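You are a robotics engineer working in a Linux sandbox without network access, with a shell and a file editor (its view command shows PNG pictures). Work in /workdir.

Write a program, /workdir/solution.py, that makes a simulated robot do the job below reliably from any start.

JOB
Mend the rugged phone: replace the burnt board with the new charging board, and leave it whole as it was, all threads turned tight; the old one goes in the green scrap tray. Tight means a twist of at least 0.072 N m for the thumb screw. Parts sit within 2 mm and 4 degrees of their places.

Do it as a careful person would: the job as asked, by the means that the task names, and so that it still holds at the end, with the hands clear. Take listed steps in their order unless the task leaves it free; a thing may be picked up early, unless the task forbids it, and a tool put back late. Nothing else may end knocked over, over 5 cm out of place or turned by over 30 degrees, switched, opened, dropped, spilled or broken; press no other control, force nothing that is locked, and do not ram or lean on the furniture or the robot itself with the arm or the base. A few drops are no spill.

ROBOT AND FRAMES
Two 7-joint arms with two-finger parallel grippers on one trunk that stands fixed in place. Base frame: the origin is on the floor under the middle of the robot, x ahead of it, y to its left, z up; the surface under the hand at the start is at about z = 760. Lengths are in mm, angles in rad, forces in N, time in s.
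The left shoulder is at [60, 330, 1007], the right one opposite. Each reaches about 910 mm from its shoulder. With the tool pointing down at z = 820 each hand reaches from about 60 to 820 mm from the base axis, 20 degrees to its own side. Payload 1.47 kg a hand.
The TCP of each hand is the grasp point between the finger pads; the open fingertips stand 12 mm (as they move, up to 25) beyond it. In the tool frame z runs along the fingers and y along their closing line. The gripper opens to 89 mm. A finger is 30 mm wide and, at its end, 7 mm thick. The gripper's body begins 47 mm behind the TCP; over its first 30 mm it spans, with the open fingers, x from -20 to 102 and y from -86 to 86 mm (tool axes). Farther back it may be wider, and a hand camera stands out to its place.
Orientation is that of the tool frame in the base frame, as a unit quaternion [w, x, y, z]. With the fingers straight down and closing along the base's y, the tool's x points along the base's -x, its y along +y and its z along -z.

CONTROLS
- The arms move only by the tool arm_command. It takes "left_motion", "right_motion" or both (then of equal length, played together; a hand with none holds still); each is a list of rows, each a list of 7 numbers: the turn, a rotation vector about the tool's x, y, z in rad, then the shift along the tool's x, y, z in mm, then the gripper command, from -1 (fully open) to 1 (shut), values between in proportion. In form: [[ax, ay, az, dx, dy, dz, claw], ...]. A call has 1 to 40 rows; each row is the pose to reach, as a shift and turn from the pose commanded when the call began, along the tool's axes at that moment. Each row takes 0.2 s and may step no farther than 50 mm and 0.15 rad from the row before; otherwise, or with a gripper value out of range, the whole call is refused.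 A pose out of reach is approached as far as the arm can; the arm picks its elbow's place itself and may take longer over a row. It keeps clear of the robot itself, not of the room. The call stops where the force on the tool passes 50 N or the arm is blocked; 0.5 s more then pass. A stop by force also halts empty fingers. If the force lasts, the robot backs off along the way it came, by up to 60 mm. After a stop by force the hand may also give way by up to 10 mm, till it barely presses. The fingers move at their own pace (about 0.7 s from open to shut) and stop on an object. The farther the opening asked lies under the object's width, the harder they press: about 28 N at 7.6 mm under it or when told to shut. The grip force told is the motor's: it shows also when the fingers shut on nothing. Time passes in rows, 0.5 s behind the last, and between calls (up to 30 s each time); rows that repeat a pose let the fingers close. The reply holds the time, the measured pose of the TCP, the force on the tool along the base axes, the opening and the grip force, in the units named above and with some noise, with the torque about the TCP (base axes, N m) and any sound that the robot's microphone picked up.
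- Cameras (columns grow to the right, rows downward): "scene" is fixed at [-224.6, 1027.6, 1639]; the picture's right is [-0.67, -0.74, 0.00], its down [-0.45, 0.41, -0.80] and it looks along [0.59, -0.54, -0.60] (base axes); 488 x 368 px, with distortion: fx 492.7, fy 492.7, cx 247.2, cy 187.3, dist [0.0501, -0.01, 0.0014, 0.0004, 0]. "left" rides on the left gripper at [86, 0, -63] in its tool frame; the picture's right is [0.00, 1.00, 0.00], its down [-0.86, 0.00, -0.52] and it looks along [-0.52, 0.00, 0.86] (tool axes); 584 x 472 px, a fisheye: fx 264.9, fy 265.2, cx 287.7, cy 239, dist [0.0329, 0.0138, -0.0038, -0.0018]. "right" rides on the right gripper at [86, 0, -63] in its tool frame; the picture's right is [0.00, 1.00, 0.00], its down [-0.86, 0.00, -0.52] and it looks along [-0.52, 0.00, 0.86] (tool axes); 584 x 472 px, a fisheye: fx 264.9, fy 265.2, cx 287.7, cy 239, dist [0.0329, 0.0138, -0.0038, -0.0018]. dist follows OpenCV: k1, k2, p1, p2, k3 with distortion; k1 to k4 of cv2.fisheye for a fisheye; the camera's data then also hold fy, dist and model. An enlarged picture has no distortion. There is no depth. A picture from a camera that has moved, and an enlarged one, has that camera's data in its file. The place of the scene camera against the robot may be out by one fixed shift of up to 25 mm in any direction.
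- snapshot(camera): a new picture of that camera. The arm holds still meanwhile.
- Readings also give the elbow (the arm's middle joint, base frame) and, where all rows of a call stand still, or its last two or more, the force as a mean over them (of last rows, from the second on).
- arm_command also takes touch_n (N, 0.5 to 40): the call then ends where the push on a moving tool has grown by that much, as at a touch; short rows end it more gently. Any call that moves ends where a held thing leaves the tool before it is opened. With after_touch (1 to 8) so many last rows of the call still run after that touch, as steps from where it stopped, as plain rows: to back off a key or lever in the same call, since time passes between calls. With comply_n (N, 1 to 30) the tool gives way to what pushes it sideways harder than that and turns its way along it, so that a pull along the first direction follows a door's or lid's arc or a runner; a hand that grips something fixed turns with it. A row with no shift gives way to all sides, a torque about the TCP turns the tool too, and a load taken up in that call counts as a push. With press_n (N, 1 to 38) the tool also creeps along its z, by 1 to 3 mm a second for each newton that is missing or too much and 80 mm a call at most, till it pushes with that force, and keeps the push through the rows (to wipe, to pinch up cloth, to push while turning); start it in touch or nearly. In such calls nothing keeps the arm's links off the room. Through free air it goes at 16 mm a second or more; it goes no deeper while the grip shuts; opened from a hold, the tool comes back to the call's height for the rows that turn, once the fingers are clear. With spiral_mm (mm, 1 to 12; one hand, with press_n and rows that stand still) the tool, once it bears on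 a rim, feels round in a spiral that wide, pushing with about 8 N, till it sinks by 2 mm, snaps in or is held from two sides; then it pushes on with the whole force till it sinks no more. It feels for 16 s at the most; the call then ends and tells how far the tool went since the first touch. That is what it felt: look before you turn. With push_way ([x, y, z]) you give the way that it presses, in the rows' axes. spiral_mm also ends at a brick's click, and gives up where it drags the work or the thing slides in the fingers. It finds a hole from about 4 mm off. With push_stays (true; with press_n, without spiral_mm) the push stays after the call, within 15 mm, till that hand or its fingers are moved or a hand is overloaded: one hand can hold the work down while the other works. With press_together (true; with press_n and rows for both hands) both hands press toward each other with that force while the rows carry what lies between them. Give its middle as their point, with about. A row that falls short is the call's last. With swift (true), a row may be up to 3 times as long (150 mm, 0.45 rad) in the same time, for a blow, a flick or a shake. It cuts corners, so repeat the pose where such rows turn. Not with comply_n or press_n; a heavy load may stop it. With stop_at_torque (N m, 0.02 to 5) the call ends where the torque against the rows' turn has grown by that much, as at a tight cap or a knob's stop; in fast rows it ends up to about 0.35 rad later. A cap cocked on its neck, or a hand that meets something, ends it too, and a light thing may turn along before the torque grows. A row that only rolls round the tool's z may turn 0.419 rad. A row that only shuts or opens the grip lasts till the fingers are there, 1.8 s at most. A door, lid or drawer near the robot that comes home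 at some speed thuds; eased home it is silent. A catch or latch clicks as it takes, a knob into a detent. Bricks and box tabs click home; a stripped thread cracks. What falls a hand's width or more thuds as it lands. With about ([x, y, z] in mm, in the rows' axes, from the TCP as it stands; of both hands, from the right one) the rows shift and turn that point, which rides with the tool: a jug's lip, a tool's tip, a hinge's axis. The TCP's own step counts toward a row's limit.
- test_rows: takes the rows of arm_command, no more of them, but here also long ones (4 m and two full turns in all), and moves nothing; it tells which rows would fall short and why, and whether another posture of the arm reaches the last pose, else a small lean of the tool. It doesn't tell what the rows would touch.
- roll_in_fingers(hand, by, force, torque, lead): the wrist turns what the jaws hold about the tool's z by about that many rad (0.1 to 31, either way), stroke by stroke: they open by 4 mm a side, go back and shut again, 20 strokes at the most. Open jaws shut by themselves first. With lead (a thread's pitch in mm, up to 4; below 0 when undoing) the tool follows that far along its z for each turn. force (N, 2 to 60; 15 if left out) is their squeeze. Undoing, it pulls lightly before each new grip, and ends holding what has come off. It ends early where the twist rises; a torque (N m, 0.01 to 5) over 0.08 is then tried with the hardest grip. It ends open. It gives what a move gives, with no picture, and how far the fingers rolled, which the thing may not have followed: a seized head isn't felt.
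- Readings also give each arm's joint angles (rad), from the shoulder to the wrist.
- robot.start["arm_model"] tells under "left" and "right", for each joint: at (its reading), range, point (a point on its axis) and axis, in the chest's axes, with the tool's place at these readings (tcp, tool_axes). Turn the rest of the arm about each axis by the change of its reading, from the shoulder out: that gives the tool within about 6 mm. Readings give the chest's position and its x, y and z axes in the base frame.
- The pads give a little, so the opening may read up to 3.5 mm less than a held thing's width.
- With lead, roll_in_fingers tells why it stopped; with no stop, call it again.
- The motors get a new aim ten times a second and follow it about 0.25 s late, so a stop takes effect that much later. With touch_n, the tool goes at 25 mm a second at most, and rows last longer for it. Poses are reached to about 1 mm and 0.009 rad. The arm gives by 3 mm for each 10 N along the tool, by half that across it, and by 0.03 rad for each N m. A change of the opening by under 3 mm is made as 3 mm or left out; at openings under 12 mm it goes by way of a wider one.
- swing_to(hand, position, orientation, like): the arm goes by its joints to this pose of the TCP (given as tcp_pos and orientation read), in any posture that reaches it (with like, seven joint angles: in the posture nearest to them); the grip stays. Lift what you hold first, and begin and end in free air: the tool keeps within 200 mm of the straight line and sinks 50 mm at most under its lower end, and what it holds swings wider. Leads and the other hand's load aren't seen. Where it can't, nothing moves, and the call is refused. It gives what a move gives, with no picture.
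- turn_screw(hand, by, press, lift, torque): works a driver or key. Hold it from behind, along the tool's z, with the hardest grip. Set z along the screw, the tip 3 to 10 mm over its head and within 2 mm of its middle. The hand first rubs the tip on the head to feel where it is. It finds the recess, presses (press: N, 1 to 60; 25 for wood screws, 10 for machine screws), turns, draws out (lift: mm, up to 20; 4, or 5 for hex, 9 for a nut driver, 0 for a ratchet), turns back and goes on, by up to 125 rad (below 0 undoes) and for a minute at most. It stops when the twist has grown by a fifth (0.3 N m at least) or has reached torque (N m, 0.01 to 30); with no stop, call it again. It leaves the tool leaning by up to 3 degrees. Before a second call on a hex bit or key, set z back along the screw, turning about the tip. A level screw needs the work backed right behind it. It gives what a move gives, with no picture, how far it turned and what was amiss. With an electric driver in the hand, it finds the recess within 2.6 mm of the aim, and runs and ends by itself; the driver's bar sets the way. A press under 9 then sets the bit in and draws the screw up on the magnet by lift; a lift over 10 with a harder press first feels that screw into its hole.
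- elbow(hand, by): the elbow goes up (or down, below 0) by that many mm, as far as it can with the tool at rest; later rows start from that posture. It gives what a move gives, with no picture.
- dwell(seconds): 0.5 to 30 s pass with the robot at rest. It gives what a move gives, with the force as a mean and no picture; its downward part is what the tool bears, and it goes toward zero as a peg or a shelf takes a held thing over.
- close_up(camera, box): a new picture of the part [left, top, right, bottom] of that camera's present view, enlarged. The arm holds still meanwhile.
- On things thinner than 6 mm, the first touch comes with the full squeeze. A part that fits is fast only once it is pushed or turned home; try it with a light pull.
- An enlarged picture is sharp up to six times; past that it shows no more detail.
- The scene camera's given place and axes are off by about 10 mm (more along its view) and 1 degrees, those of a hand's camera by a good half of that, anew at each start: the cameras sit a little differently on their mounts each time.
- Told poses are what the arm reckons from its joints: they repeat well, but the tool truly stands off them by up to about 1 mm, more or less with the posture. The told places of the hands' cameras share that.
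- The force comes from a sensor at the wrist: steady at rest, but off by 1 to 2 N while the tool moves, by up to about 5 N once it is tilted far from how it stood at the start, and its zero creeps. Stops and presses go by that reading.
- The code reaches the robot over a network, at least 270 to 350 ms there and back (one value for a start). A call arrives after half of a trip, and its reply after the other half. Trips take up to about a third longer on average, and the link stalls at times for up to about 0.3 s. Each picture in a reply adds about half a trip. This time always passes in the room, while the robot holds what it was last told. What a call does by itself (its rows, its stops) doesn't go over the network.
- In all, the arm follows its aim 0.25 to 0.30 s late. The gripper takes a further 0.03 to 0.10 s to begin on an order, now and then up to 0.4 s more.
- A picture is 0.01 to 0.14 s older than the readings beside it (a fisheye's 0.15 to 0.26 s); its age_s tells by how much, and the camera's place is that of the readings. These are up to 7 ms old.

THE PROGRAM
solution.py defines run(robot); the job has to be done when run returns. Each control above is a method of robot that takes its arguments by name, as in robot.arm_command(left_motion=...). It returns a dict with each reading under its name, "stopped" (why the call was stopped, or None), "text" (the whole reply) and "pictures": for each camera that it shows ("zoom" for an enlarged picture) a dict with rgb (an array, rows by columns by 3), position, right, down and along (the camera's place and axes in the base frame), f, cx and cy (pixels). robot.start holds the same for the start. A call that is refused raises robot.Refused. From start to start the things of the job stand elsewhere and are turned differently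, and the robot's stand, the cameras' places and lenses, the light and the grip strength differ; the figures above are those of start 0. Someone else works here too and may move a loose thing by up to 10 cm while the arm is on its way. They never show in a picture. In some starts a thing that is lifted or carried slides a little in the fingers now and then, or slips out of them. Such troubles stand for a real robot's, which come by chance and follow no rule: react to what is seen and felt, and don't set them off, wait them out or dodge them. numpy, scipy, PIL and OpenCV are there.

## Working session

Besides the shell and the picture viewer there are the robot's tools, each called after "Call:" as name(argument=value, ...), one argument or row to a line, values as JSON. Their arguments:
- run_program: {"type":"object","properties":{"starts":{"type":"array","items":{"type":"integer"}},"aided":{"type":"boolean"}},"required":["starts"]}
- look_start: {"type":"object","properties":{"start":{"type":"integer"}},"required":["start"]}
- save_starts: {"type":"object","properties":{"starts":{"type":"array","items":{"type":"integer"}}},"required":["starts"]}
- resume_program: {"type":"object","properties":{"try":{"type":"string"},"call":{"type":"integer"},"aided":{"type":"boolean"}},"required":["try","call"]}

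Start 0 reads:
time_s: 0.0
left_tcp_pos: [399.9, 232.7, 1084.6]
left_orientation: [0.0, -0.002, 1.0, 0.0]
left_ft_force: [0.0, 0.0, 0.0]
left_moment: [0.0, 0.0, 0.0]
left_width: 88.8
left_finger_force: 0.0
left_joint angles: [0.627, -0.442, -0.271, 2.112, -0.115, 1.457, -2.744]
left_elbow: [4.0, 387.9, 1294.1]
right_tcp_pos: [438.0, -149.9, 1032.6]
right_orientation: [0.0, 0.0, 1.0, 0.0]
right_ft_force: [0.0, 0.0, 0.0]
right_moment: [0.0, 0.0, 0.0]
right_width: 88.8
right_finger_force: 0.0
right_joint angles: [1.452, -0.339, -0.876, 2.059, -0.269, 1.312, -2.466]
right_elbow: [92.1, -400.0, 1293.9]
chest position: [0.0, -0.1, 1007.1]
chest axes: [[1.0, -0.0002, 0.0], [0.0002, 1.0, 0.0], [0.0, 0.0, 1.0]]
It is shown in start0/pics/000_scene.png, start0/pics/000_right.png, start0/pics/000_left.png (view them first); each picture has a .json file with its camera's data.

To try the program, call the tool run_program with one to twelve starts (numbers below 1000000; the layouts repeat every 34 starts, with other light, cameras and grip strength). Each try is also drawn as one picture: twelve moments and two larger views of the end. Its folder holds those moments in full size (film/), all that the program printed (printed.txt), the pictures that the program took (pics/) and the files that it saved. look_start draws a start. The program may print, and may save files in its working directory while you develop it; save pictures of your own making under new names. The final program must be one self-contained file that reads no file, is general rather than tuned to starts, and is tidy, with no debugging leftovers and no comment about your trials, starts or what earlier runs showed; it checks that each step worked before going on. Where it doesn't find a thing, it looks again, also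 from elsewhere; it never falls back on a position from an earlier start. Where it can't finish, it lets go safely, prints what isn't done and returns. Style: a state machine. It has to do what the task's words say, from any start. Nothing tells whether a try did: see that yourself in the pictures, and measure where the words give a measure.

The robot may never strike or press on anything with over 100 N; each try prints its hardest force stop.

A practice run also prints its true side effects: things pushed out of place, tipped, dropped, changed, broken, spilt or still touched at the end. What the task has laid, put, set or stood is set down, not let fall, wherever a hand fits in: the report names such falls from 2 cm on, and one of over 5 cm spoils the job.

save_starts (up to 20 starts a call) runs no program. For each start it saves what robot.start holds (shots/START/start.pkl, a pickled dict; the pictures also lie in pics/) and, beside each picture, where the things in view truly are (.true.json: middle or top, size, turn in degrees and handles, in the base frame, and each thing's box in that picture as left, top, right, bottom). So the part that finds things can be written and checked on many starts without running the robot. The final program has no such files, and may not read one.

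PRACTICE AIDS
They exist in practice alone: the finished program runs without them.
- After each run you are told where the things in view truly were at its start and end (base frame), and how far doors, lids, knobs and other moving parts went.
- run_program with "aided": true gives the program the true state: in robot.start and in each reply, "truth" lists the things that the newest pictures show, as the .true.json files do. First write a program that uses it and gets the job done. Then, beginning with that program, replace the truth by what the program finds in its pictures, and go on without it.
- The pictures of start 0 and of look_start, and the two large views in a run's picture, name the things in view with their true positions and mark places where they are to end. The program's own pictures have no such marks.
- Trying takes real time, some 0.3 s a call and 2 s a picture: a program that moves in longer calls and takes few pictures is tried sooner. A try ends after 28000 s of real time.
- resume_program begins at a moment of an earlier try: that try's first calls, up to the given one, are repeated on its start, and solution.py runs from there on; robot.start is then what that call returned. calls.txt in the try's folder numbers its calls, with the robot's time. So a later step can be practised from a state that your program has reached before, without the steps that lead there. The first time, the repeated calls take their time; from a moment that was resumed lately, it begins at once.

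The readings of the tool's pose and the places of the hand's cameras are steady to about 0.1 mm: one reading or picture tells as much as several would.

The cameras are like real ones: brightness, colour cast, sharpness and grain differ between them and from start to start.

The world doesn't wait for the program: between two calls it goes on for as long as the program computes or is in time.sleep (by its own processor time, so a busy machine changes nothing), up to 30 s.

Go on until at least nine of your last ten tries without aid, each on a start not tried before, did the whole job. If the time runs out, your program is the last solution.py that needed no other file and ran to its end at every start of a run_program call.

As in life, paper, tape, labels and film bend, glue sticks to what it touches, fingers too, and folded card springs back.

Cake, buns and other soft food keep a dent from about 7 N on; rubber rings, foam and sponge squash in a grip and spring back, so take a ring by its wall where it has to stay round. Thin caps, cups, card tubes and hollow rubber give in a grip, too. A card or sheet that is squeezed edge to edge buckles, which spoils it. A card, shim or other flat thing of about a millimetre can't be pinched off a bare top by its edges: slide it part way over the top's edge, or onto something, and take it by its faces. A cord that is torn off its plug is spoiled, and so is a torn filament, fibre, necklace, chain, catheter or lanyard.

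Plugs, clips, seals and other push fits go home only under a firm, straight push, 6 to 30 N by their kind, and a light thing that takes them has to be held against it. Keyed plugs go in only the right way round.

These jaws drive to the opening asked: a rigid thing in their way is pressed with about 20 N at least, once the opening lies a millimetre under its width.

```bash
cd /workdir; ls -laR . | head -50; cat start0/pics/*.json; nproc; free -g; python3 -V; pip list 2>/dev/null
```

```text
.:
total 16
drwxr-xr-x  4 agent agent 4096 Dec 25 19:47 .
drwxr-xr-x 22 root  root  4096 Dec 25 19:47 ..
drwxr-xr-x  2 agent agent 4096 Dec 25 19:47 pics
drwxr-xr-x  3 agent agent 4096 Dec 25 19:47 start0

./pics:
total 8
drwxr-xr-x 2 agent agent 4096 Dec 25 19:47 .
drwxr-xr-x 4 agent agent 4096 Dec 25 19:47 ..

./start0:
total 12
drwxr-xr-x 3 agent agent 4096 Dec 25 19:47 .
drwxr-xr-x 4 agent agent 4096 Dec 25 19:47 ..
drwxr-xr-x 2 agent agent 4096 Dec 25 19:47 pics

./start0/pics:
total 1120
drwxr-xr-x 2 agent agent   4096 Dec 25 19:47 .
drwxr-xr-x 3 agent agent   4096 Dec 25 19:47 ..
-rw-r--r-- 1 agent agent    269 Jan  1  1970 000_left.json
-rw-r--r-- 1 agent agent 404150 Jan  1  1970 000_left.png
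-rw-r--r-- 1 agent agent    271 Jan  1  1970 000_right.json
-rw-r--r-- 1 agent agent 408662 Jan  1  1970 000_right.png
-rw-r--r-- 1 agent agent    274 Jan  1  1970 000_scene.json
-rw-r--r-- 1 agent agent 310922 Jan  1  1970 000_scene.png
{"position": [314.5, 232.5, 1147.2], "right": [-0.0038, 1.0, 0.0004], "down": [0.8548, 0.003, 0.5189], "along": [0.5189, 0.0023, -0.8548], "f": 264.9, "cx": 287.7, "cy": 239.0, "fy": 265.2, "dist": [0.0329, 0.0138, -0.0038, -0.0018], "model": "fisheye", "age_s": 0.174}{"position": [351.9, -149.8, 1096.4], "right": [0.0006, 1.0, 0.0007], "down": [0.8549, -0.0008, 0.5189], "along": [0.5189, 0.0003, -0.8549], "f": 264.9, "cx": 287.7, "cy": 239.0, "fy": 265.2, "dist": [0.0329, 0.0138, -0.0038, -0.0018], "model": "fisheye", "age_s": 0.175}{"position": [-224.6, 1027.6, 1639.0], "right": [-0.6731, -0.7395, 0.0], "down": [-0.4474, 0.4073, -0.7962], "along": [0.5888, -0.5359, -0.605], "f": 492.7, "cx": 247.2, "cy": 187.3, "fy": 492.7, "dist": [0.0501, -0.01, 0.0014, 0.0004, 0], "model": "radial", "age_s": 0.056}2
               total        used        free      shared  buff/cache   available
Mem:               3           0           3           0           0           3
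Swap:              0           0           0
Python 3.13.15
```

View /workdir/start0/pics/000_scene.png

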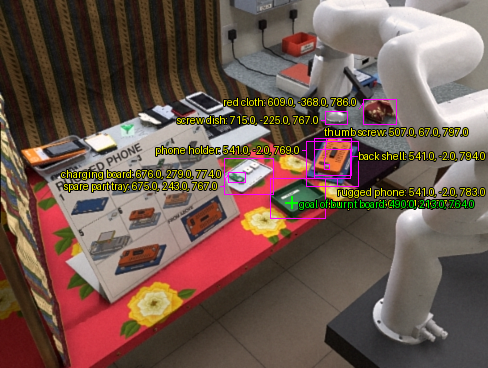

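View /workdir/start0/pics/000_right.png

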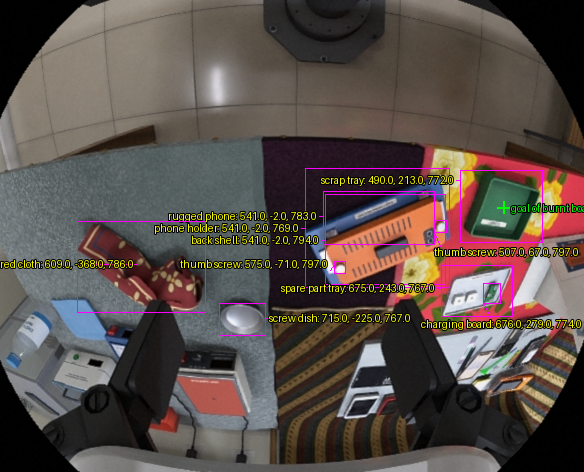

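View /workdir/start0/pics/000_left.png

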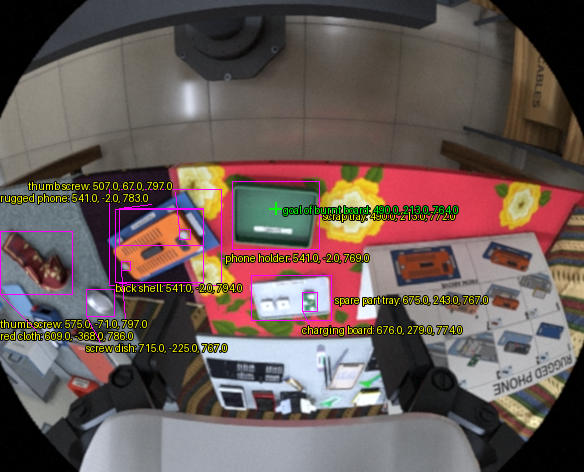

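Call:
save_starts(
  starts=[0,1,2,3,4,5,6,7,8,9,10,11,12,13,14,15,16,17,18,19],
)

```text
shots/0: start.pkl, pics/000_scene.true.json, pics/000_right.true.json, pics/000_left.true.json
shots/1: start.pkl, pics/000_scene.true.json, pics/000_right.true.json, pics/000_left.true.json
shots/2: start.pkl, pics/000_scene.true.json, pics/000_right.true.json, pics/000_left.true.json
shots/3: start.pkl, pics/000_scene.true.json, pics/000_right.true.json, pics/000_left.true.json
shots/4: start.pkl, pics/000_scene.true.json, pics/000_right.true.json, pics/000_left.true.json
shots/5: start.pkl, pics/000_scene.true.json, pics/000_right.true.json, pics/000_left.true.json
shots/6: start.pkl, pics/000_scene.true.json, pics/000_right.true.json, pics/000_left.true.json
shots/7: start.pkl, pics/000_scene.true.json, pics/000_right.true.json, pics/000_left.true.json
shots/8: start.pkl, pics/000_scene.true.json, pics/000_right.true.json, pics/000_left.true.json
shots/9: start.pkl, pics/000_scene.true.json, pics/000_right.true.json, pics/000_left.true.json
shots/10: start.pkl, pics/000_scene.true.json, pics/000_right.true.json, pics/000_left.true.json
shots/11: start.pkl, pics/000_scene.true.json, pics/000_right.true.json, pics/000_left.true.json
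shots/12: start.pkl, pics/000_scene.true.json, pics/000_right.true.json, pics/000_left.true.json
shots/13: start.pkl, pics/000_scene.true.json, pics/000_right.true.json, pics/000_left.true.json
shots/14: start.pkl, pics/000_scene.true.json, pics/000_right.true.json, pics/000_left.true.json
shots/15: start.pkl, pics/000_scene.true.json, pics/000_right.true.json, pics/000_left.true.json
shots/16: start.pkl, pics/000_scene.true.json, pics/000_right.true.json, pics/000_left.true.json
shots/17: start.pkl, pics/000_scene.true.json, pics/000_right.true.json, pics/000_left.true.json
shots/18: start.pkl, pics/000_scene.true.json, pics/000_right.true.json, pics/000_left.true.json
shots/19: start.pkl, pics/000_scene.true.json, pics/000_right.true.json, pics/000_left.true.json
```

```bash
cd /workdir; ls -R shots | head -40; cat shots/0/*/*.true.json shots/0/*.true.json 2>/dev/null | head -200; python3 -c "
import numpy, scipy, cv2, PIL
print(numpy.__version__, scipy.__version__, cv2.__version__, PIL.__version__)"
```

```text
shots:
0
1
10
11
12
13
14
15
16
17
18
19
2
3
4
5
6
7
8
9

shots/0:
pics
start.pkl

shots/0/pics:
000_left.json
000_left.png
000_left.true.json
000_right.json
000_right.png
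000_right.true.json
000_scene.json
000_scene.png
000_scene.true.json

shots/1:
pics
start.pkl
{"time_s": 0.0, "things": [{"name": "phone holder", "centre": [541.0, -2.0, 769.0], "size": [210.0, 112.0, 19.0], "yaw": -64.0, "tilt": 0, "foot_top_z": [760.0, 779.0], "box": [109, 189, 221, 285]}, {"name": "rugged phone", "centre": [541.0, -2.0, 783.0], "size": [172.0, 76.0, 21.0], "yaw": -64.0, "tilt": 0, "foot_top_z": [772.0, 793.0], "box": [119, 208, 203, 245]}, {"name": "charging board", "centre": [676.0, 279.0, 774.0], "size": [24.0, 48.0, 6.0], "yaw": -82.0, "tilt": 0, "foot_top_z": [771.0, 777.0], "box": [302, 292, 317, 311]}, {"name": "back shell", "centre": [541.0, -2.0, 794.0], "size": [172.0, 76.0, 26.0], "yaw": -64.0, "tilt": 0, "foot_top_z": [781.0, 807.0], "box": [115, 209, 203, 282]}, {"name": "thumb screw", "centre": [507.0, 67.0, 797.0], "size": [14.0, 14.0, 16.0], "yaw": -64.0, "tilt": 0, "foot_top_z": [789.0, 805.0], "box": [179, 229, 190, 239]}, {"name": "thumb screw", "centre": [575.0, -71.0, 797.0], "size": [14.0, 14.0, 16.0], "yaw": -64.0, "tilt": 0, "foot_top_z": [789.0, 805.0], "box": [121, 261, 130, 270]}, {"name": "green scrap tray", "top": [490.0, 213.0, 764.0], "size": [116.0, 86.0], "yaw": -95.0}, {"name": "scrap tray", "centre": [490.0, 213.0, 772.0], "size": [130.0, 100.0, 24.0], "yaw": -95.0, "tilt": 0, "foot_top_z": [760.0, 784.0], "box": [232, 181, 319, 249]}, {"name": "red cloth", "centre": [609.0, -368.0, 786.0], "corners": [[662.0, -307.0, 790.0], [589.0, -283.0, 800.0], [518.0, -456.0, 775.0], [603.0, -493.0, 770.0]], "top_z": 831.0, "own_corners": [[618.0, -289.0, 762.0], [630.0, -373.0, 775.0], [559.0, -437.0, 760.0], [539.0, -471.0, 812.0]], "lies_open": 0.22, "box": [0, 231, 72, 294]}, {"name": "screw dish", "centre": [715.0, -225.0,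 767.0], "size": [80.0, 78.0, 14.0], "yaw": -90.0, "tilt": 0, "foot_top_z": [760.0, 774.0], "box": [86, 289, 114, 316]}, {"name": "spare part tray", "centre": [675.0, 243.0, 767.0], "size": [150.0, 100.0, 14.0], "yaw": -82.0, "tilt": 0, "foot_top_z": [760.0, 774.0], "box": [251, 275, 331, 320]}]}{"time_s": 0.0, "things": [{"name": "phone holder", "centre": [541.0, -2.0, 769.0], "size": [210.0, 112.0, 19.0], "yaw": -64.0, "tilt": 0, "foot_top_z": [760.0, 779.0], "box": [305, 168, 449, 287]}, {"name": "rugged phone", "centre": [541.0, -2.0, 783.0], "size": [172.0, 76.0, 21.0], "yaw": -64.0, "tilt": 0, "foot_top_z": [772.0, 793.0], "box": [323, 191, 434, 244]}, {"name": "charging board", "centre": [676.0, 279.0, 774.0], "size": [24.0, 48.0, 6.0], "yaw": -82.0, "tilt": 0, "foot_top_z": [771.0, 777.0], "box": [483, 283, 500, 303]}, {"name": "back shell", "centre": [541.0, -2.0, 794.0], "size": [172.0, 76.0, 26.0], "yaw": -64.0, "tilt": 0, "foot_top_z": [781.0, 807.0], "box": [325, 194, 445, 284]}, {"name": "thumb screw", "centre": [507.0, 67.0, 797.0], "size": [14.0, 14.0, 16.0], "yaw": -64.0, "tilt": 0, "foot_top_z": [789.0, 805.0], "box": [434, 220, 446, 232]}, {"name": "thumb screw", "centre": [575.0, -71.0, 797.0], "size": [14.0, 14.0, 16.0], "yaw": -64.0, "tilt": 0, "foot_top_z": [789.0, 805.0], "box": [334, 261, 345, 273]}, {"name": "green scrap tray", "top": [490.0, 213.0, 764.0], "size": [116.0, 86.0], "yaw": -95.0}, {"name": "scrap tray", "centre": [490.0, 213.0, 772.0], "size": [130.0, 100.0, 24.0], "yaw": -95.0, "tilt": 0, "foot_top_z": [760.0, 784.0], "box": [460, 170, 542, 242]}, {"name": "red cloth", "centre": [609.0, -368.0, 786.0], "corners": [[662.0, -307.0, 790.0], [589.0, -283.0, 800.0], [518.0, -456.0, 775.0], [603.0, -493.0, 770.0]], "top_z": 831.0, "own_corners":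 [[618.0, -289.0, 762.0], [630.0, -373.0, 775.0], [559.0, -437.0, 760.0], [539.0, -471.0, 812.0]], "lies_open": 0.22, "box": [77, 221, 205, 312]}, {"name": "screw dish", "centre": [715.0, -225.0, 767.0], "size": [80.0, 78.0, 14.0], "yaw": -90.0, "tilt": 0, "foot_top_z": [760.0, 774.0], "box": [219, 303, 265, 335]}, {"name": "spare part tray", "centre": [675.0, 243.0, 767.0], "size": [150.0, 100.0, 14.0], "yaw": -82.0, "tilt": 0, "foot_top_z": [760.0, 774.0], "box": [441, 265, 512, 316]}]}{"time_s": 0.0, "things": [{"name": "phone holder", "centre": [541.0, -2.0, 769.0], "size": [210.0, 112.0, 19.0], "yaw": -64.0, "tilt": 0, "foot_top_z": [760.0, 779.0], "box": [306, 141, 358, 186]}, {"name": "rugged phone", "centre": [541.0, -2.0, 783.0], "size": [172.0, 76.0, 21.0], "yaw": -64.0, "tilt": 0, "foot_top_z": [772.0, 793.0], "box": [314, 149, 350, 178]}, {"name": "charging board", "centre": [676.0, 279.0, 774.0], "size": [24.0, 48.0, 6.0], "yaw": -82.0, "tilt": 0, "foot_top_z": [771.0, 777.0], "box": [228, 172, 245, 182]}, {"name": "back shell", "centre": [541.0, -2.0, 794.0], "size": [172.0, 76.0, 26.0], "yaw": -64.0, "tilt": 0, "foot_top_z": [781.0, 807.0], "box": [314, 138, 351, 175]}, {"name": "thumb screw", "centre": [507.0, 67.0, 797.0], "size": [14.0, 14.0, 16.0], "yaw": -64.0, "tilt": 0, "foot_top_z": [789.0, 805.0], "box": [324, 164, 329, 169]}, {"name": "thumb screw", "centre": [575.0, -71.0, 797.0], "size": [14.0, 14.0, 16.0], "yaw": -64.0, "tilt": 0, "foot_top_z": [789.0, 805.0]}, {"name": "green scrap tray", "top": [490.0, 213.0, 764.0], "size": [116.0, 86.0], "yaw": -95.0}, {"name": "scrap tray", "centre": [490.0, 213.0, 772.0], "size": [130.0, 100.0, 24.0], "yaw": -95.0, "tilt": 0, "foot_top_z": [760.0, 784.0], "box": [270, 178, 325, 218]}, {"name": "red cloth",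 "centre": [609.0, -368.0, 786.0], "corners": [[662.0, -307.0, 790.0], [589.0, -283.0, 800.0], [518.0, -456.0, 775.0], [603.0, -493.0, 770.0]], "top_z": 831.0, "own_corners": [[618.0, -289.0, 762.0], [630.0, -373.0, 775.0], [559.0, -437.0, 760.0], [539.0, -471.0, 812.0]], "lies_open": 0.22, "box": [363, 99, 396, 124]}, {"name": "screw dish", "centre": [715.0, -225.0, 767.0], "size": [80.0, 78.0, 14.0], "yaw": -90.0, "tilt": 0, "foot_top_z": [760.0, 774.0], "box": [325, 111, 347, 124]}, {"name": "spare part tray", "centre": [675.0, 243.0, 767.0], "size": [150.0, 100.0, 14.0], "yaw": -82.0, "tilt": 0, "foot_top_z": [760.0, 774.0], "box": [224, 158, 273, 194]}]}2.3.5 1.16.1 4.12.0 12.3.0
```

Call:
save_starts(
  starts=[20,21,22,23,24,25,26,27,28,29,30,31,32,33],
)

```text
shots/20: start.pkl, pics/000_scene.true.json, pics/000_right.true.json, pics/000_left.true.json
shots/21: start.pkl, pics/000_scene.true.json, pics/000_right.true.json, pics/000_left.true.json
shots/22: start.pkl, pics/000_scene.true.json, pics/000_right.true.json, pics/000_left.true.json
shots/23: start.pkl, pics/000_scene.true.json, pics/000_right.true.json, pics/000_left.true.json
shots/24: start.pkl, pics/000_scene.true.json, pics/000_right.true.json, pics/000_left.true.json
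shots/25: start.pkl, pics/000_scene.true.json, pics/000_right.true.json, pics/000_left.true.json
shots/26: start.pkl, pics/000_scene.true.json, pics/000_right.true.json, pics/000_left.true.json
shots/27: start.pkl, pics/000_scene.true.json, pics/000_right.true.json, pics/000_left.true.json
shots/28: start.pkl, pics/000_scene.true.json, pics/000_right.true.json, pics/000_left.true.json
shots/29: start.pkl, pics/000_scene.true.json, pics/000_right.true.json, pics/000_left.true.json
shots/30: start.pkl, pics/000_scene.true.json, pics/000_right.true.json, pics/000_left.true.json
shots/31: start.pkl, pics/000_scene.true.json, pics/000_right.true.json, pics/000_left.true.json
shots/32: start.pkl, pics/000_scene.true.json, pics/000_right.true.json, pics/000_left.true.json
shots/33: start.pkl, pics/000_scene.true.json, pics/000_right.true.json, pics/000_left.true.json
```

```bash
cd /workdir; cat > summ.py <<'E'
import json,glob,pickle,sys
for s in range(34):
    th={}
    for c in ['scene','left','right']:
        for t in json.load(open(f'shots/{s}/pics/000_{c}.true.json'))['things']:
            k=(t['name'],tuple(t.get('centre',t.get('top'))))
            th[k]=t
    st=pickle.load(open(f'shots/{s}/start.pkl','rb'))
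    print(s, 'L',st['left_tcp_pos'],'R',st['right_tcp_pos'],st['chest position'] if 'chest position' in st else '')
    print('   ',' | '.join(f"{k[0]} {[int(v) for v in k[1]]} {t.get('yaw','')}" for k,t in sorted(th.items()) if k[0] not in('green scrap tray','back shell','rugged phone')))
st=pickle.load(open('shots/0/start.pkl','rb'))
for k,v in st.items():
    if k!='pictures': print(k,v)
print({k:{a:(b if a!='rgb' else b.shape) for a,b in v.items()} for k,v in st['pictures'].items()})
E
python3 summ.py
```

```text
0 L [399.9, 232.7, 1084.6] R [438.0, -149.9, 1032.6] [0.0, -0.1, 1007.1]
    charging board [676, 279, 774] -82.0 | phone holder [541, -2, 769] -64.0 | red cloth [609, -368, 786]  | scrap tray [490, 213, 772] -95.0 | screw dish [715, -225, 767] -90.0 | spare part tray [675, 243, 767] -82.0 | thumb screw [507, 67, 797] -64.0 | thumb screw [575, -71, 797] -64.0
1 L [388.7, 52.2, 1063.2] R [393.9, -243.5, 1108.5] [0.0, 0.1, 1006.9]
    charging board [746, 91, 774] -92.0 | phone holder [607, -255, 769] -63.0 | scrap tray [585, 63, 772] -109.0 | thumb screw [572, -186, 797] -63.0 | thumb screw [642, -323, 797] -63.0
2 L [420.9, 192.8, 1065.9] R [451.1, -103.1, 1021.2] [0.0, -0.0, 1007.0]
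    charging board [796, 286, 774] -103.0 | phone holder [623, 0, 769] -110.0 | red cloth [709, -368, 786]  | scrap tray [634, 258, 772] -100.0 | thumb screw [597, -72, 797] -110.0 | thumb screw [650, 73, 797] -110.0
3 L [452.5, 99.2, 1033.1] R [433.1, -296.2, 1004.4] [-0.0, -0.1, 1007.0]
    charging board [809, 109, 774] -75.0 | phone holder [631, -174, 769] -118.0 | red cloth [709, -468, 786]  | scrap tray [614, 88, 772] -105.0 | thumb screw [595, -242, 797] -118.0 | thumb screw [667, -106, 797] -118.0
4 L [422.3, 189.7, 1021.2] R [370.0, -129.1, 1073.5] [-0.0, 0.2, 1006.9]
    charging board [782, 198, 774] -90.0 | phone holder [564, -36, 769] -87.0 | scrap tray [641, 194, 772] -91.0 | spare part tray [775, 163, 767] -90.0 | thumb screw [560, 41, 797] -87.0 | thumb screw [568, -113, 797] -87.0
5 L [416.9, 201.4, 1082.0] R [408.2, -216.4, 1024.9] [-0.1, -0.1, 1007.0]
    charging board [715, 235, 774] -85.0 | phone holder [561, -99, 769] -81.0 | red cloth [659, -418, 786]  | scrap tray [559, 157, 772] -106.0 | screw dish [765, -275, 767] -90.0 | spare part tray [712, 200, 767] -85.0 | thumb screw [549, -23, 797] -81.0 | thumb screw [572, -176, 797] -81.0
6 L [438.3, 149.6, 1006.6] R [342.0, -190.9, 1108.5] [0.0, -0.1, 1006.9]
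    charging board [727, 110, 774] -87.0 | phone holder [560, -133, 769] -94.0 | rugged phone leaflet [620, 478, 893] -99.0 | scrap tray [557, 141, 772] -109.0 | spare part tray [723, 75, 767] -87.0 | thumb screw [555, -210, 797] -94.0 | thumb screw [565, -56, 797] -94.0
7 L [435.6, 155.7, 1001.2] R [386.2, -254.8, 1104.9] [0.1, -0.0, 1006.9]
    charging board [855, 142, 774] -83.0 | phone holder [674, -201, 769] -104.0 | scrap tray [699, 82, 772] -112.0 | thumb screw [654, -276, 797] -104.0 | thumb screw [693, -127, 797] -104.0
8 L [455.7, 80.9, 1000.1] R [373.1, -274.5, 1108.5] [0.0, 0.0, 1006.9]
    charging board [735, 133, 774] -75.0 | phone holder [616, -263, 769] -89.0 | scrap tray [551, 108, 772] -88.0 | spare part tray [739, 98, 767] -75.0 | thumb screw [614, -186, 797] -89.0 | thumb screw [618, -340, 797] -89.0
9 L [437.0, 152.5, 1040.7] R [351.3, -173.2, 1106.1] [-0.1, -0.2, 1007.1]
    charging board [731, 263, 774] -93.0 | phone holder [521, -103, 769] -69.0 | scrap tray [566, 217, 772] 86.0 | spare part tray [722, 228, 767] -93.0 | thumb screw [494, -31, 797] -69.0 | thumb screw [548, -175, 797] -69.0
10 L [383.2, 81.4, 1097.6] R [432.3, -319.3, 1034.7] [-0.1, -0.0, 1007.0]
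    charging board [739, 104, 774] -93.0 | phone holder [609, -161, 769] -124.0 | red cloth [659, -518, 786]  | scrap tray [543, 42, 772] -90.0 | screw dish [765, -375, 767] -90.0 | thumb screw [566, -225, 797] -124.0 | thumb screw [652, -97, 797] -124.0
11 L [425.6, 180.9, 1012.2] R [429.4, -174.0, 1036.3] [0.2, -0.0, 1007.0]
    charging board [871, 185, 774] -89.0 | phone holder [702, -93, 769] -52.0 | scrap tray [680, 139, 772] -89.0 | thumb screw [654, -32, 797] -52.0 | thumb screw [749, -153, 797] -52.0
12 L [446.2, 120.2, 1042.1] R [302.6, -648.5, 1106.1] [0.2, -0.1, 1007.0]
    charging board [789, 140, 774] -93.0 | phone holder [633, -202, 769] -75.0 | scrap tray [631, 68, 772] 164.0 | spare part tray [781, 105, 767] -93.0 | thumb screw [613, -127, 797] -75.0 | thumb screw [654, -276, 797] -75.0
13 L [385.1, 71.4, 1093.2] R [415.7, -203.8, 1053.1] [0.1, -0.2, 1007.0]
    charging board [784, 130, 774] -91.0 | phone holder [600, -155, 769] -68.0 | scrap tray [564, 81, 772] -72.0 | thumb screw [571, -84, 797] -68.0 | thumb screw [630, -226, 797] -68.0
14 L [378.1, 103.8, 1090.6] R [415.4, -203.2, 1028.5] [0.0, 0.1, 1006.8]
    charging board [768, 119, 774] -87.0 | phone holder [611, -159, 769] -88.0 | red cloth [659, -468, 786]  | scrap tray [606, 134, 772] -95.0 | thumb screw [608, -82, 797] -88.0 | thumb screw [615, -236, 797] -88.0
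15 L [418.5, 197.6, 1012.2] R [465.0, -237.1, 1017.4] [-0.1, 0.1, 1007.1]
    charging board [879, 201, 774] -87.0 | phone holder [717, -121, 769] -84.0 | red cloth [759, -418, 786]  | scrap tray [645, 151, 772] -77.0 | thumb screw [710, -45, 797] -84.0 | thumb screw [725, -198, 797] -84.0
16 L [452.7, 97.1, 1052.4] R [397.3, -236.1, 1052.8] [0.0, 0.2, 1006.9]
    charging board [803, 119, 774] -71.0 | phone holder [659, -143, 769] -47.0 | scrap tray [618, 60, 772] 21.0 | thumb screw [606, -87, 797] -47.0 | thumb screw [711, -199, 797] -47.0
17 L [504.2, 88.5, 1041.2] R [352.4, -169.3, 1099.5] [0.1, -0.1, 1007.0]
    charging board [769, 107, 774] -87.0 | phone holder [582, -161, 769] -62.0 | rugged phone leaflet [706, 390, 893] -93.0 | scrap tray [547, 86, 772] -81.0 | spare part tray [765, 72, 767] -87.0 | thumb screw [546, -93, 797] -62.0 | thumb screw [617, -229, 797] -62.0
18 L [443.8, 131.3, 1040.7] R [555.3, -310.2, 1027.2] [-0.0, -0.0, 1007.1]
    charging board [762, 131, 774] -82.0 | phone holder [614, -145, 769] -81.0 | red cloth [659, -468, 786]  | rugged phone leaflet [678, 433, 893] -81.0 | scrap tray [580, 96, 772] -97.0 | screw dish [765, -325, 767] -90.0 | spare part tray [761, 96, 767] -82.0 | temperature dial [863, -428, 790]  | thumb screw [602, -69, 797] -81.0 | thumb screw [626, -222, 797] -81.0 | warming plate switch [872, -465, 791] 
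19 L [390.3, 35.2, 1099.7] R [451.5, -341.6, 1045.2] [0.0, -0.0, 1007.0]
    charging board [754, 124, 774] -79.0 | phone holder [588, -274, 769] -125.0 | red cloth [659, -518, 786]  | scrap tray [602, 7, 772] 83.0 | screw dish [765, -375, 767] -90.0 | thumb screw [544, -337, 797] -125.0 | thumb screw [632, -210, 797] -125.0
20 L [384.9, 70.3, 1083.5] R [408.0, -217.9, 1062.8] [0.0, 0.1, 1006.9]
    charging board [770, 107, 774] -109.0 | phone holder [610, -150, 769] -119.0 | scrap tray [596, 87, 772] -81.0 | thumb screw [573, -217, 797] -119.0 | thumb screw [648, -83, 797] -119.0
21 L [450.5, 105.0, 1031.3] R [403.5, -286.2, 1082.7] [0.0, 0.1, 1007.3]
    charging board [867, 127, 774] -99.0 | phone holder [718, -281, 769] -99.0 | scrap tray [652, 74, 772] -109.0 | thumb screw [705, -358, 797] -99.0 | thumb screw [730, -205, 797] -99.0
22 L [438.8, 147.3, 1050.9] R [423.3, -186.4, 1067.1] [-0.0, -0.1, 1006.8]
    charging board [769, 177, 774] -124.0 | phone holder [615, -133, 769] -68.0 | red cloth [659, -418, 786]  | scrap tray [550, 125, 772] -88.0 | spare part tray [745, 151, 767] -124.0 | thumb screw [585, -62, 797] -68.0 | thumb screw [644, -205, 797] -68.0
23 L [462.6, -12.4, 1068.3] R [444.6, -486.3, 1049.8] [-0.0, -0.1, 1006.8]
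    charging board [686, 88, 774] -85.0 | phone holder [539, -305, 769] -81.0 | red cloth [609, -518, 786]  | scrap tray [516, 58, 772] -109.0 | screw dish [715, -375, 767] -90.0 | spare part tray [683, 52, 767] -85.0 | thumb screw [527, -229, 797] -81.0 | thumb screw [551, -381, 797] -81.0
24 L [416.9, 202.2, 1052.9] R [353.7, -167.8, 1102.9] [-0.0, 0.0, 1007.0]
    charging board [782, 223, 774] -95.0 | phone holder [628, -93, 769] -97.0 | scrap tray [555, 115, 772] -105.0 | thumb screw [619, -170, 797] -97.0 | thumb screw [638, -17, 797] -97.0
25 L [375.5, 112.1, 1106.0] R [478.5, -237.2, 1010.0] [0.0, -0.0, 1006.9]
    charging board [694, 173, 774] -81.0 | phone holder [544, -92, 769] -100.0 | red cloth [609, -468, 786]  | scrap tray [529, 140, 772] -86.0 | screw dish [715, -325, 767] -90.0 | temperature dial [813, -428, 790]  | thumb screw [531, -168, 797] -100.0 | thumb screw [558, -16, 797] -100.0
26 L [382.3, 84.8, 1106.9] R [394.1, -242.7, 1108.5] [0.0, 0.1, 1007.0]
    charging board [786, 200, 774] -88.0 | phone holder [647, -170, 769] -75.0 | scrap tray [636, 190, 772] -80.0 | thumb screw [627, -96, 797] -75.0 | thumb screw [667, -245, 797] -75.0
27 L [384.7, 74.1, 1082.8] R [377.9, -266.7, 1104.6] [-0.1, 0.1, 1007.1]
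    charging board [869, 103, 774] -88.0 | phone holder [669, -232, 769] -78.0 | scrap tray [652, 57, 772] -77.0 | thumb screw [652, -156, 797] -78.0 | thumb screw [685, -307, 797] -78.0
28 L [447.8, 117.6, 999.8] R [403.1, -227.4, 1068.4] [0.1, -0.0, 1007.1]
    charging board [692, 153, 774] -80.0 | phone holder [580, -145, 769] -76.0 | red cloth [609, -468, 786]  | rugged phone leaflet [629, 456, 893] -91.0 | scrap tray [534, 127, 772] -98.0 | screw dish [715, -325, 767] -90.0 | spare part tray [693, 118, 767] -80.0 | thumb screw [561, -71, 797] -76.0 | thumb screw [598, -220, 797] -76.0
29 L [437.5, 150.7, 1032.3] R [361.0, -151.9, 1107.4] [-0.0, -0.1, 1006.9]
    charging board [716, 142, 774] -85.0 | phone holder [528, -111, 769] -77.0 | rugged phone leaflet [640, 471, 893] -85.0 | scrap tray [555, 155, 772] -94.0 | spare part tray [713, 106, 767] -85.0 | thumb screw [510, -36, 797] -77.0 | thumb screw [546, -186, 797] -77.0
30 L [430.3, 169.7, 1033.7] R [409.4, -215.8, 1028.8] [0.1, -0.1, 1007.0]
    charging board [688, 172, 774] -87.0 | phone holder [563, -138, 769] -64.0 | red cloth [609, -468, 786]  | rugged phone leaflet [590, 482, 893] -84.0 | scrap tray [539, 139, 772] -74.0 | screw dish [715, -325, 767] -90.0 | spare part tray [684, 136, 767] -87.0 | thumb screw [530, -69, 797] -64.0 | thumb screw [597, -207, 797] -64.0
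31 L [434.4, 159.6, 1024.9] R [426.7, -179.5, 1068.8] [0.2, 0.1, 1006.7]
    charging board [862, 173, 774] -108.0 | phone holder [677, -91, 769] -98.0 | scrap tray [693, 163, 772] -96.0 | thumb screw [666, -167, 797] -98.0 | thumb screw [688, -15, 797] -98.0
32 L [370.6, 127.0, 1099.7] R [423.6, -186.8, 1062.8] [-0.1, 0.0, 1007.1]
    charging board [768, 156, 774] -88.0 | phone holder [605, -133, 769] -113.0 | scrap tray [575, 128, 772] -107.0 | thumb screw [575, -204, 797] -113.0 | thumb screw [634, -62, 797] -113.0
33 L [378.9, 99.5, 1099.8] R [478.9, -369.6, 1072.3] [-0.0, -0.1, 1006.8]
    charging board [759, 118, 774] -89.0 | phone holder [603, -241, 769] -50.0 | red cloth [659, -468, 786]  | scrap tray [598, 63, 772] 159.0 | screw dish [765, -325, 767] -90.0 | thumb screw [553, -182, 797] -50.0 | thumb screw [652, -300, 797] -50.0
stopped None
text time_s: 0.0
left_tcp_pos: [399.9, 232.7, 1084.6]
left_orientation: [0.0, -0.002, 1.0, 0.0]
left_ft_force: [0.0, 0.0, 0.0]
left_moment: [0.0, 0.0, 0.0]
left_width: 88.8
left_finger_force: 0.0
left_joint angles: [0.627, -0.442, -0.271, 2.112, -0.115, 1.457, -2.744]
left_elbow: [4.0, 387.9, 1294.1]
right_tcp_pos: [438.0, -149.9, 1032.6]
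right_orientation: [0.0, 0.0, 1.0, 0.0]
right_ft_force: [0.0, 0.0, 0.0]
right_moment: [0.0, 0.0, 0.0]
right_width: 88.8
right_finger_force: 0.0
right_joint angles: [1.452, -0.339, -0.876, 2.059, -0.269, 1.312, -2.466]
right_elbow: [92.1, -400.0, 1293.9]
chest position: [0.0, -0.1, 1007.1]
chest axes: [[1.0, -0.0002, 0.0], [0.0002, 1.0, 0.0], [0.0, 0.0, 1.0]]
time_s 0.0
left_tcp_pos [399.9, 232.7, 1084.6]
left_orientation [0.0, -0.002, 1.0, 0.0]
left_ft_force [0.0, 0.0, 0.0]
left_moment [0.0, 0.0, 0.0]
left_width 88.8
left_finger_force 0.0
left_joint angles [0.627, -0.442, -0.271, 2.112, -0.115, 1.457, -2.744]
left_elbow [4.0, 387.9, 1294.1]
right_tcp_pos [438.0, -149.9, 1032.6]
right_orientation [0.0, 0.0, 1.0, 0.0]
right_ft_force [0.0, 0.0, 0.0]
right_moment [0.0, 0.0, 0.0]
right_width 88.8
right_finger_force 0.0
right_joint angles [1.452, -0.339, -0.876, 2.059, -0.269, 1.312, -2.466]
right_elbow [92.1, -400.0, 1293.9]
chest position [0.0, -0.1, 1007.1]
chest axes [[1.0, -0.0002, 0.0], [0.0002, 1.0, 0.0], [0.0, 0.0, 1.0]]
arm_model {'left': {'at': [0.6264, -0.44157, -0.26983, 2.1122, -0.11519, 1.45683, -2.74383], 'range': [[-3.05433, 3.05433], [-2.02458, 2.05949], [-3.05433, 3.05433], [-0.05236, 3.15905], [-3.05433, 3.05433], [-1.65806, 3.10669], [-3.05433, 3.05433]], 'point': [[60.0, 330.0, 0.0], [60.0, 330.0, 0.0], [-41.4, 403.4, 264.9], [3.8, 387.9, 286.5], [329.5, 262.0, 324.3], [329.5, 262.0, 324.3], [399.7, 232.8, 227.4]], 'axis': [[0.0, 0.0, -1.0], [0.5862, 0.8102, 0.0], [0.3462, -0.2505, -0.9041], [0.3697, 0.9221, -0.1139], [-0.9173, 0.3818, 0.113], [0.3842, 0.9232, 0.0002], [-0.0008, 0.0001, 1.0]], 'slides': [False, False, False, False, False, False, False], 'tcp': [399.8, 232.8, 77.6], 'tool_axes': [[-1.0, -0.0035, -0.0008], [-0.0035, 1.0, -0.0001], [0.0008, -0.0001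, -1.0]]}, 'right': {'at': [1.45299, -0.33947, -0.87685, 2.06001, -0.26791, 1.31249, -2.46615], 'range': [[-3.05433, 3.05433], [-2.02458, 2.05949], [-3.05433, 3.05433], [-0.05236, 3.15905], [-3.05433, 3.05433], [-1.65806, 3.10669], [-3.05433, 3.05433]], 'point': [[60.0, -330.0, 0.0], [60.0, -330.0, 0.0], [48.5, -426.9, 276.3], [92.3, -400.2, 287.5], [378.6, -197.3, 272.3], [378.6, -197.3, 272.3], [437.9, -149.8, 175.3]], 'axis': [[0.0, 0.0, 1.0], [-0.9931, 0.1175, 0.0], [-0.0391, -0.3307, 0.9429], [-0.5499, 0.795, 0.256], [0.7548, 0.6042, -0.2552], [-0.6249, 0.7807, -0.0001], [0.0003, 0.0002, -1.0]], 'slides': [False, False, False, False, False, False, False], 'tcp': [438.0, -149.8, 25.5], 'tool_axes': [[-1.0, 0.0005, -0.0003], [0.0005, 1.0, 0.0002], [0.0003, 0.0002, -1.0]]}}
{'scene': {'position': array([-224.6, 1027.6, 1639. ]), 'right': array([-0.6731, -0.7395,  0.    ]), 'down': array([-0.4474,  0.4073, -0.7962]), 'along': array([ 0.5888, -0.5359, -0.605 ]), 'f': 492.7, 'cx': 247.2, 'cy': 187.3, 'fy': 492.7, 'dist': array([ 0.0501, -0.01  ,  0.0014,  0.0004,  0.    ]), 'model': 'radial', 'age_s': 0.056, 'rgb': (368, 488, 3)}, 'right': {'position': array([ 351.9, -149.8, 1096.4]), 'right': array([6.e-04, 1.e+00, 7.e-04]), 'down': array([ 8.549e-01, -8.000e-04,  5.189e-01]), 'along': array([ 5.189e-01,  3.000e-04, -8.549e-01]), 'f': 264.9, 'cx': 287.7, 'cy': 239.0, 'fy': 265.2, 'dist': array([ 0.0329,  0.0138, -0.0038, -0.0018]), 'model': 'fisheye', 'age_s': 0.175, 'rgb': (472, 584, 3)}, 'left': {'position': array([ 314.5,  232.5, 1147.2]), 'right': array([-3.8e-03,  1.0e+00,  4.0e-04]), 'down': array([0.8548, 0.003 , 0.5189]), 'along': array([ 0.5189,  0.0023, -0.8548]), 'f': 264.9, 'cx': 287.7, 'cy': 239.0, 'fy': 265.2, 'dist': array([ 0.0329,  0.0138, -0.0038, -0.0018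]), 'model': 'fisheye', 'age_s': 0.174, 'rgb': (472, 584, 3)}}
```

```bash
cd /workdir; mkdir -p v; cat > mont.py <<'E'
import sys,cv2,numpy as np
def mont(files,out,cols=3,scale=1.0):
    ims=[cv2.imread(f) if isinstance(f,str) else f for f in files]
    h=max(i.shape[0] for i in ims); w=max(i.shape[1] for i in ims)
    rows=(len(ims)+cols-1)//cols
    M=np.zeros((rows*h,cols*w,3),np.uint8)
    for k,i in enumerate(ims):
        r,c=divmod(k,cols); M[r*h:r*h+i.shape[0],c*w:c*w+i.shape[1]]=i
    if scale!=1: M=cv2.resize(M,None,fx=scale,fy=scale,interpolation=cv2.INTER_AREA if scale<1 else cv2.INTER_CUBIC)
    cv2.imwrite(out,M)
if __name__=='__main__':
    mont(sys.argv[4:],sys.argv[1],int(sys.argv[2]),float(sys.argv[3]))
E
python3 mont.py v/m1.png 3 1 $(for s in 1 2 3 4 5 6 7 8 9; do echo shots/$s/pics/000_right.png; done)
python3 mont.py v/m2.png 3 1 $(for s in 1 2 3 4 5 6 7 8 9; do echo shots/$s/pics/000_left.png; done)
```

```text
(no output)
```

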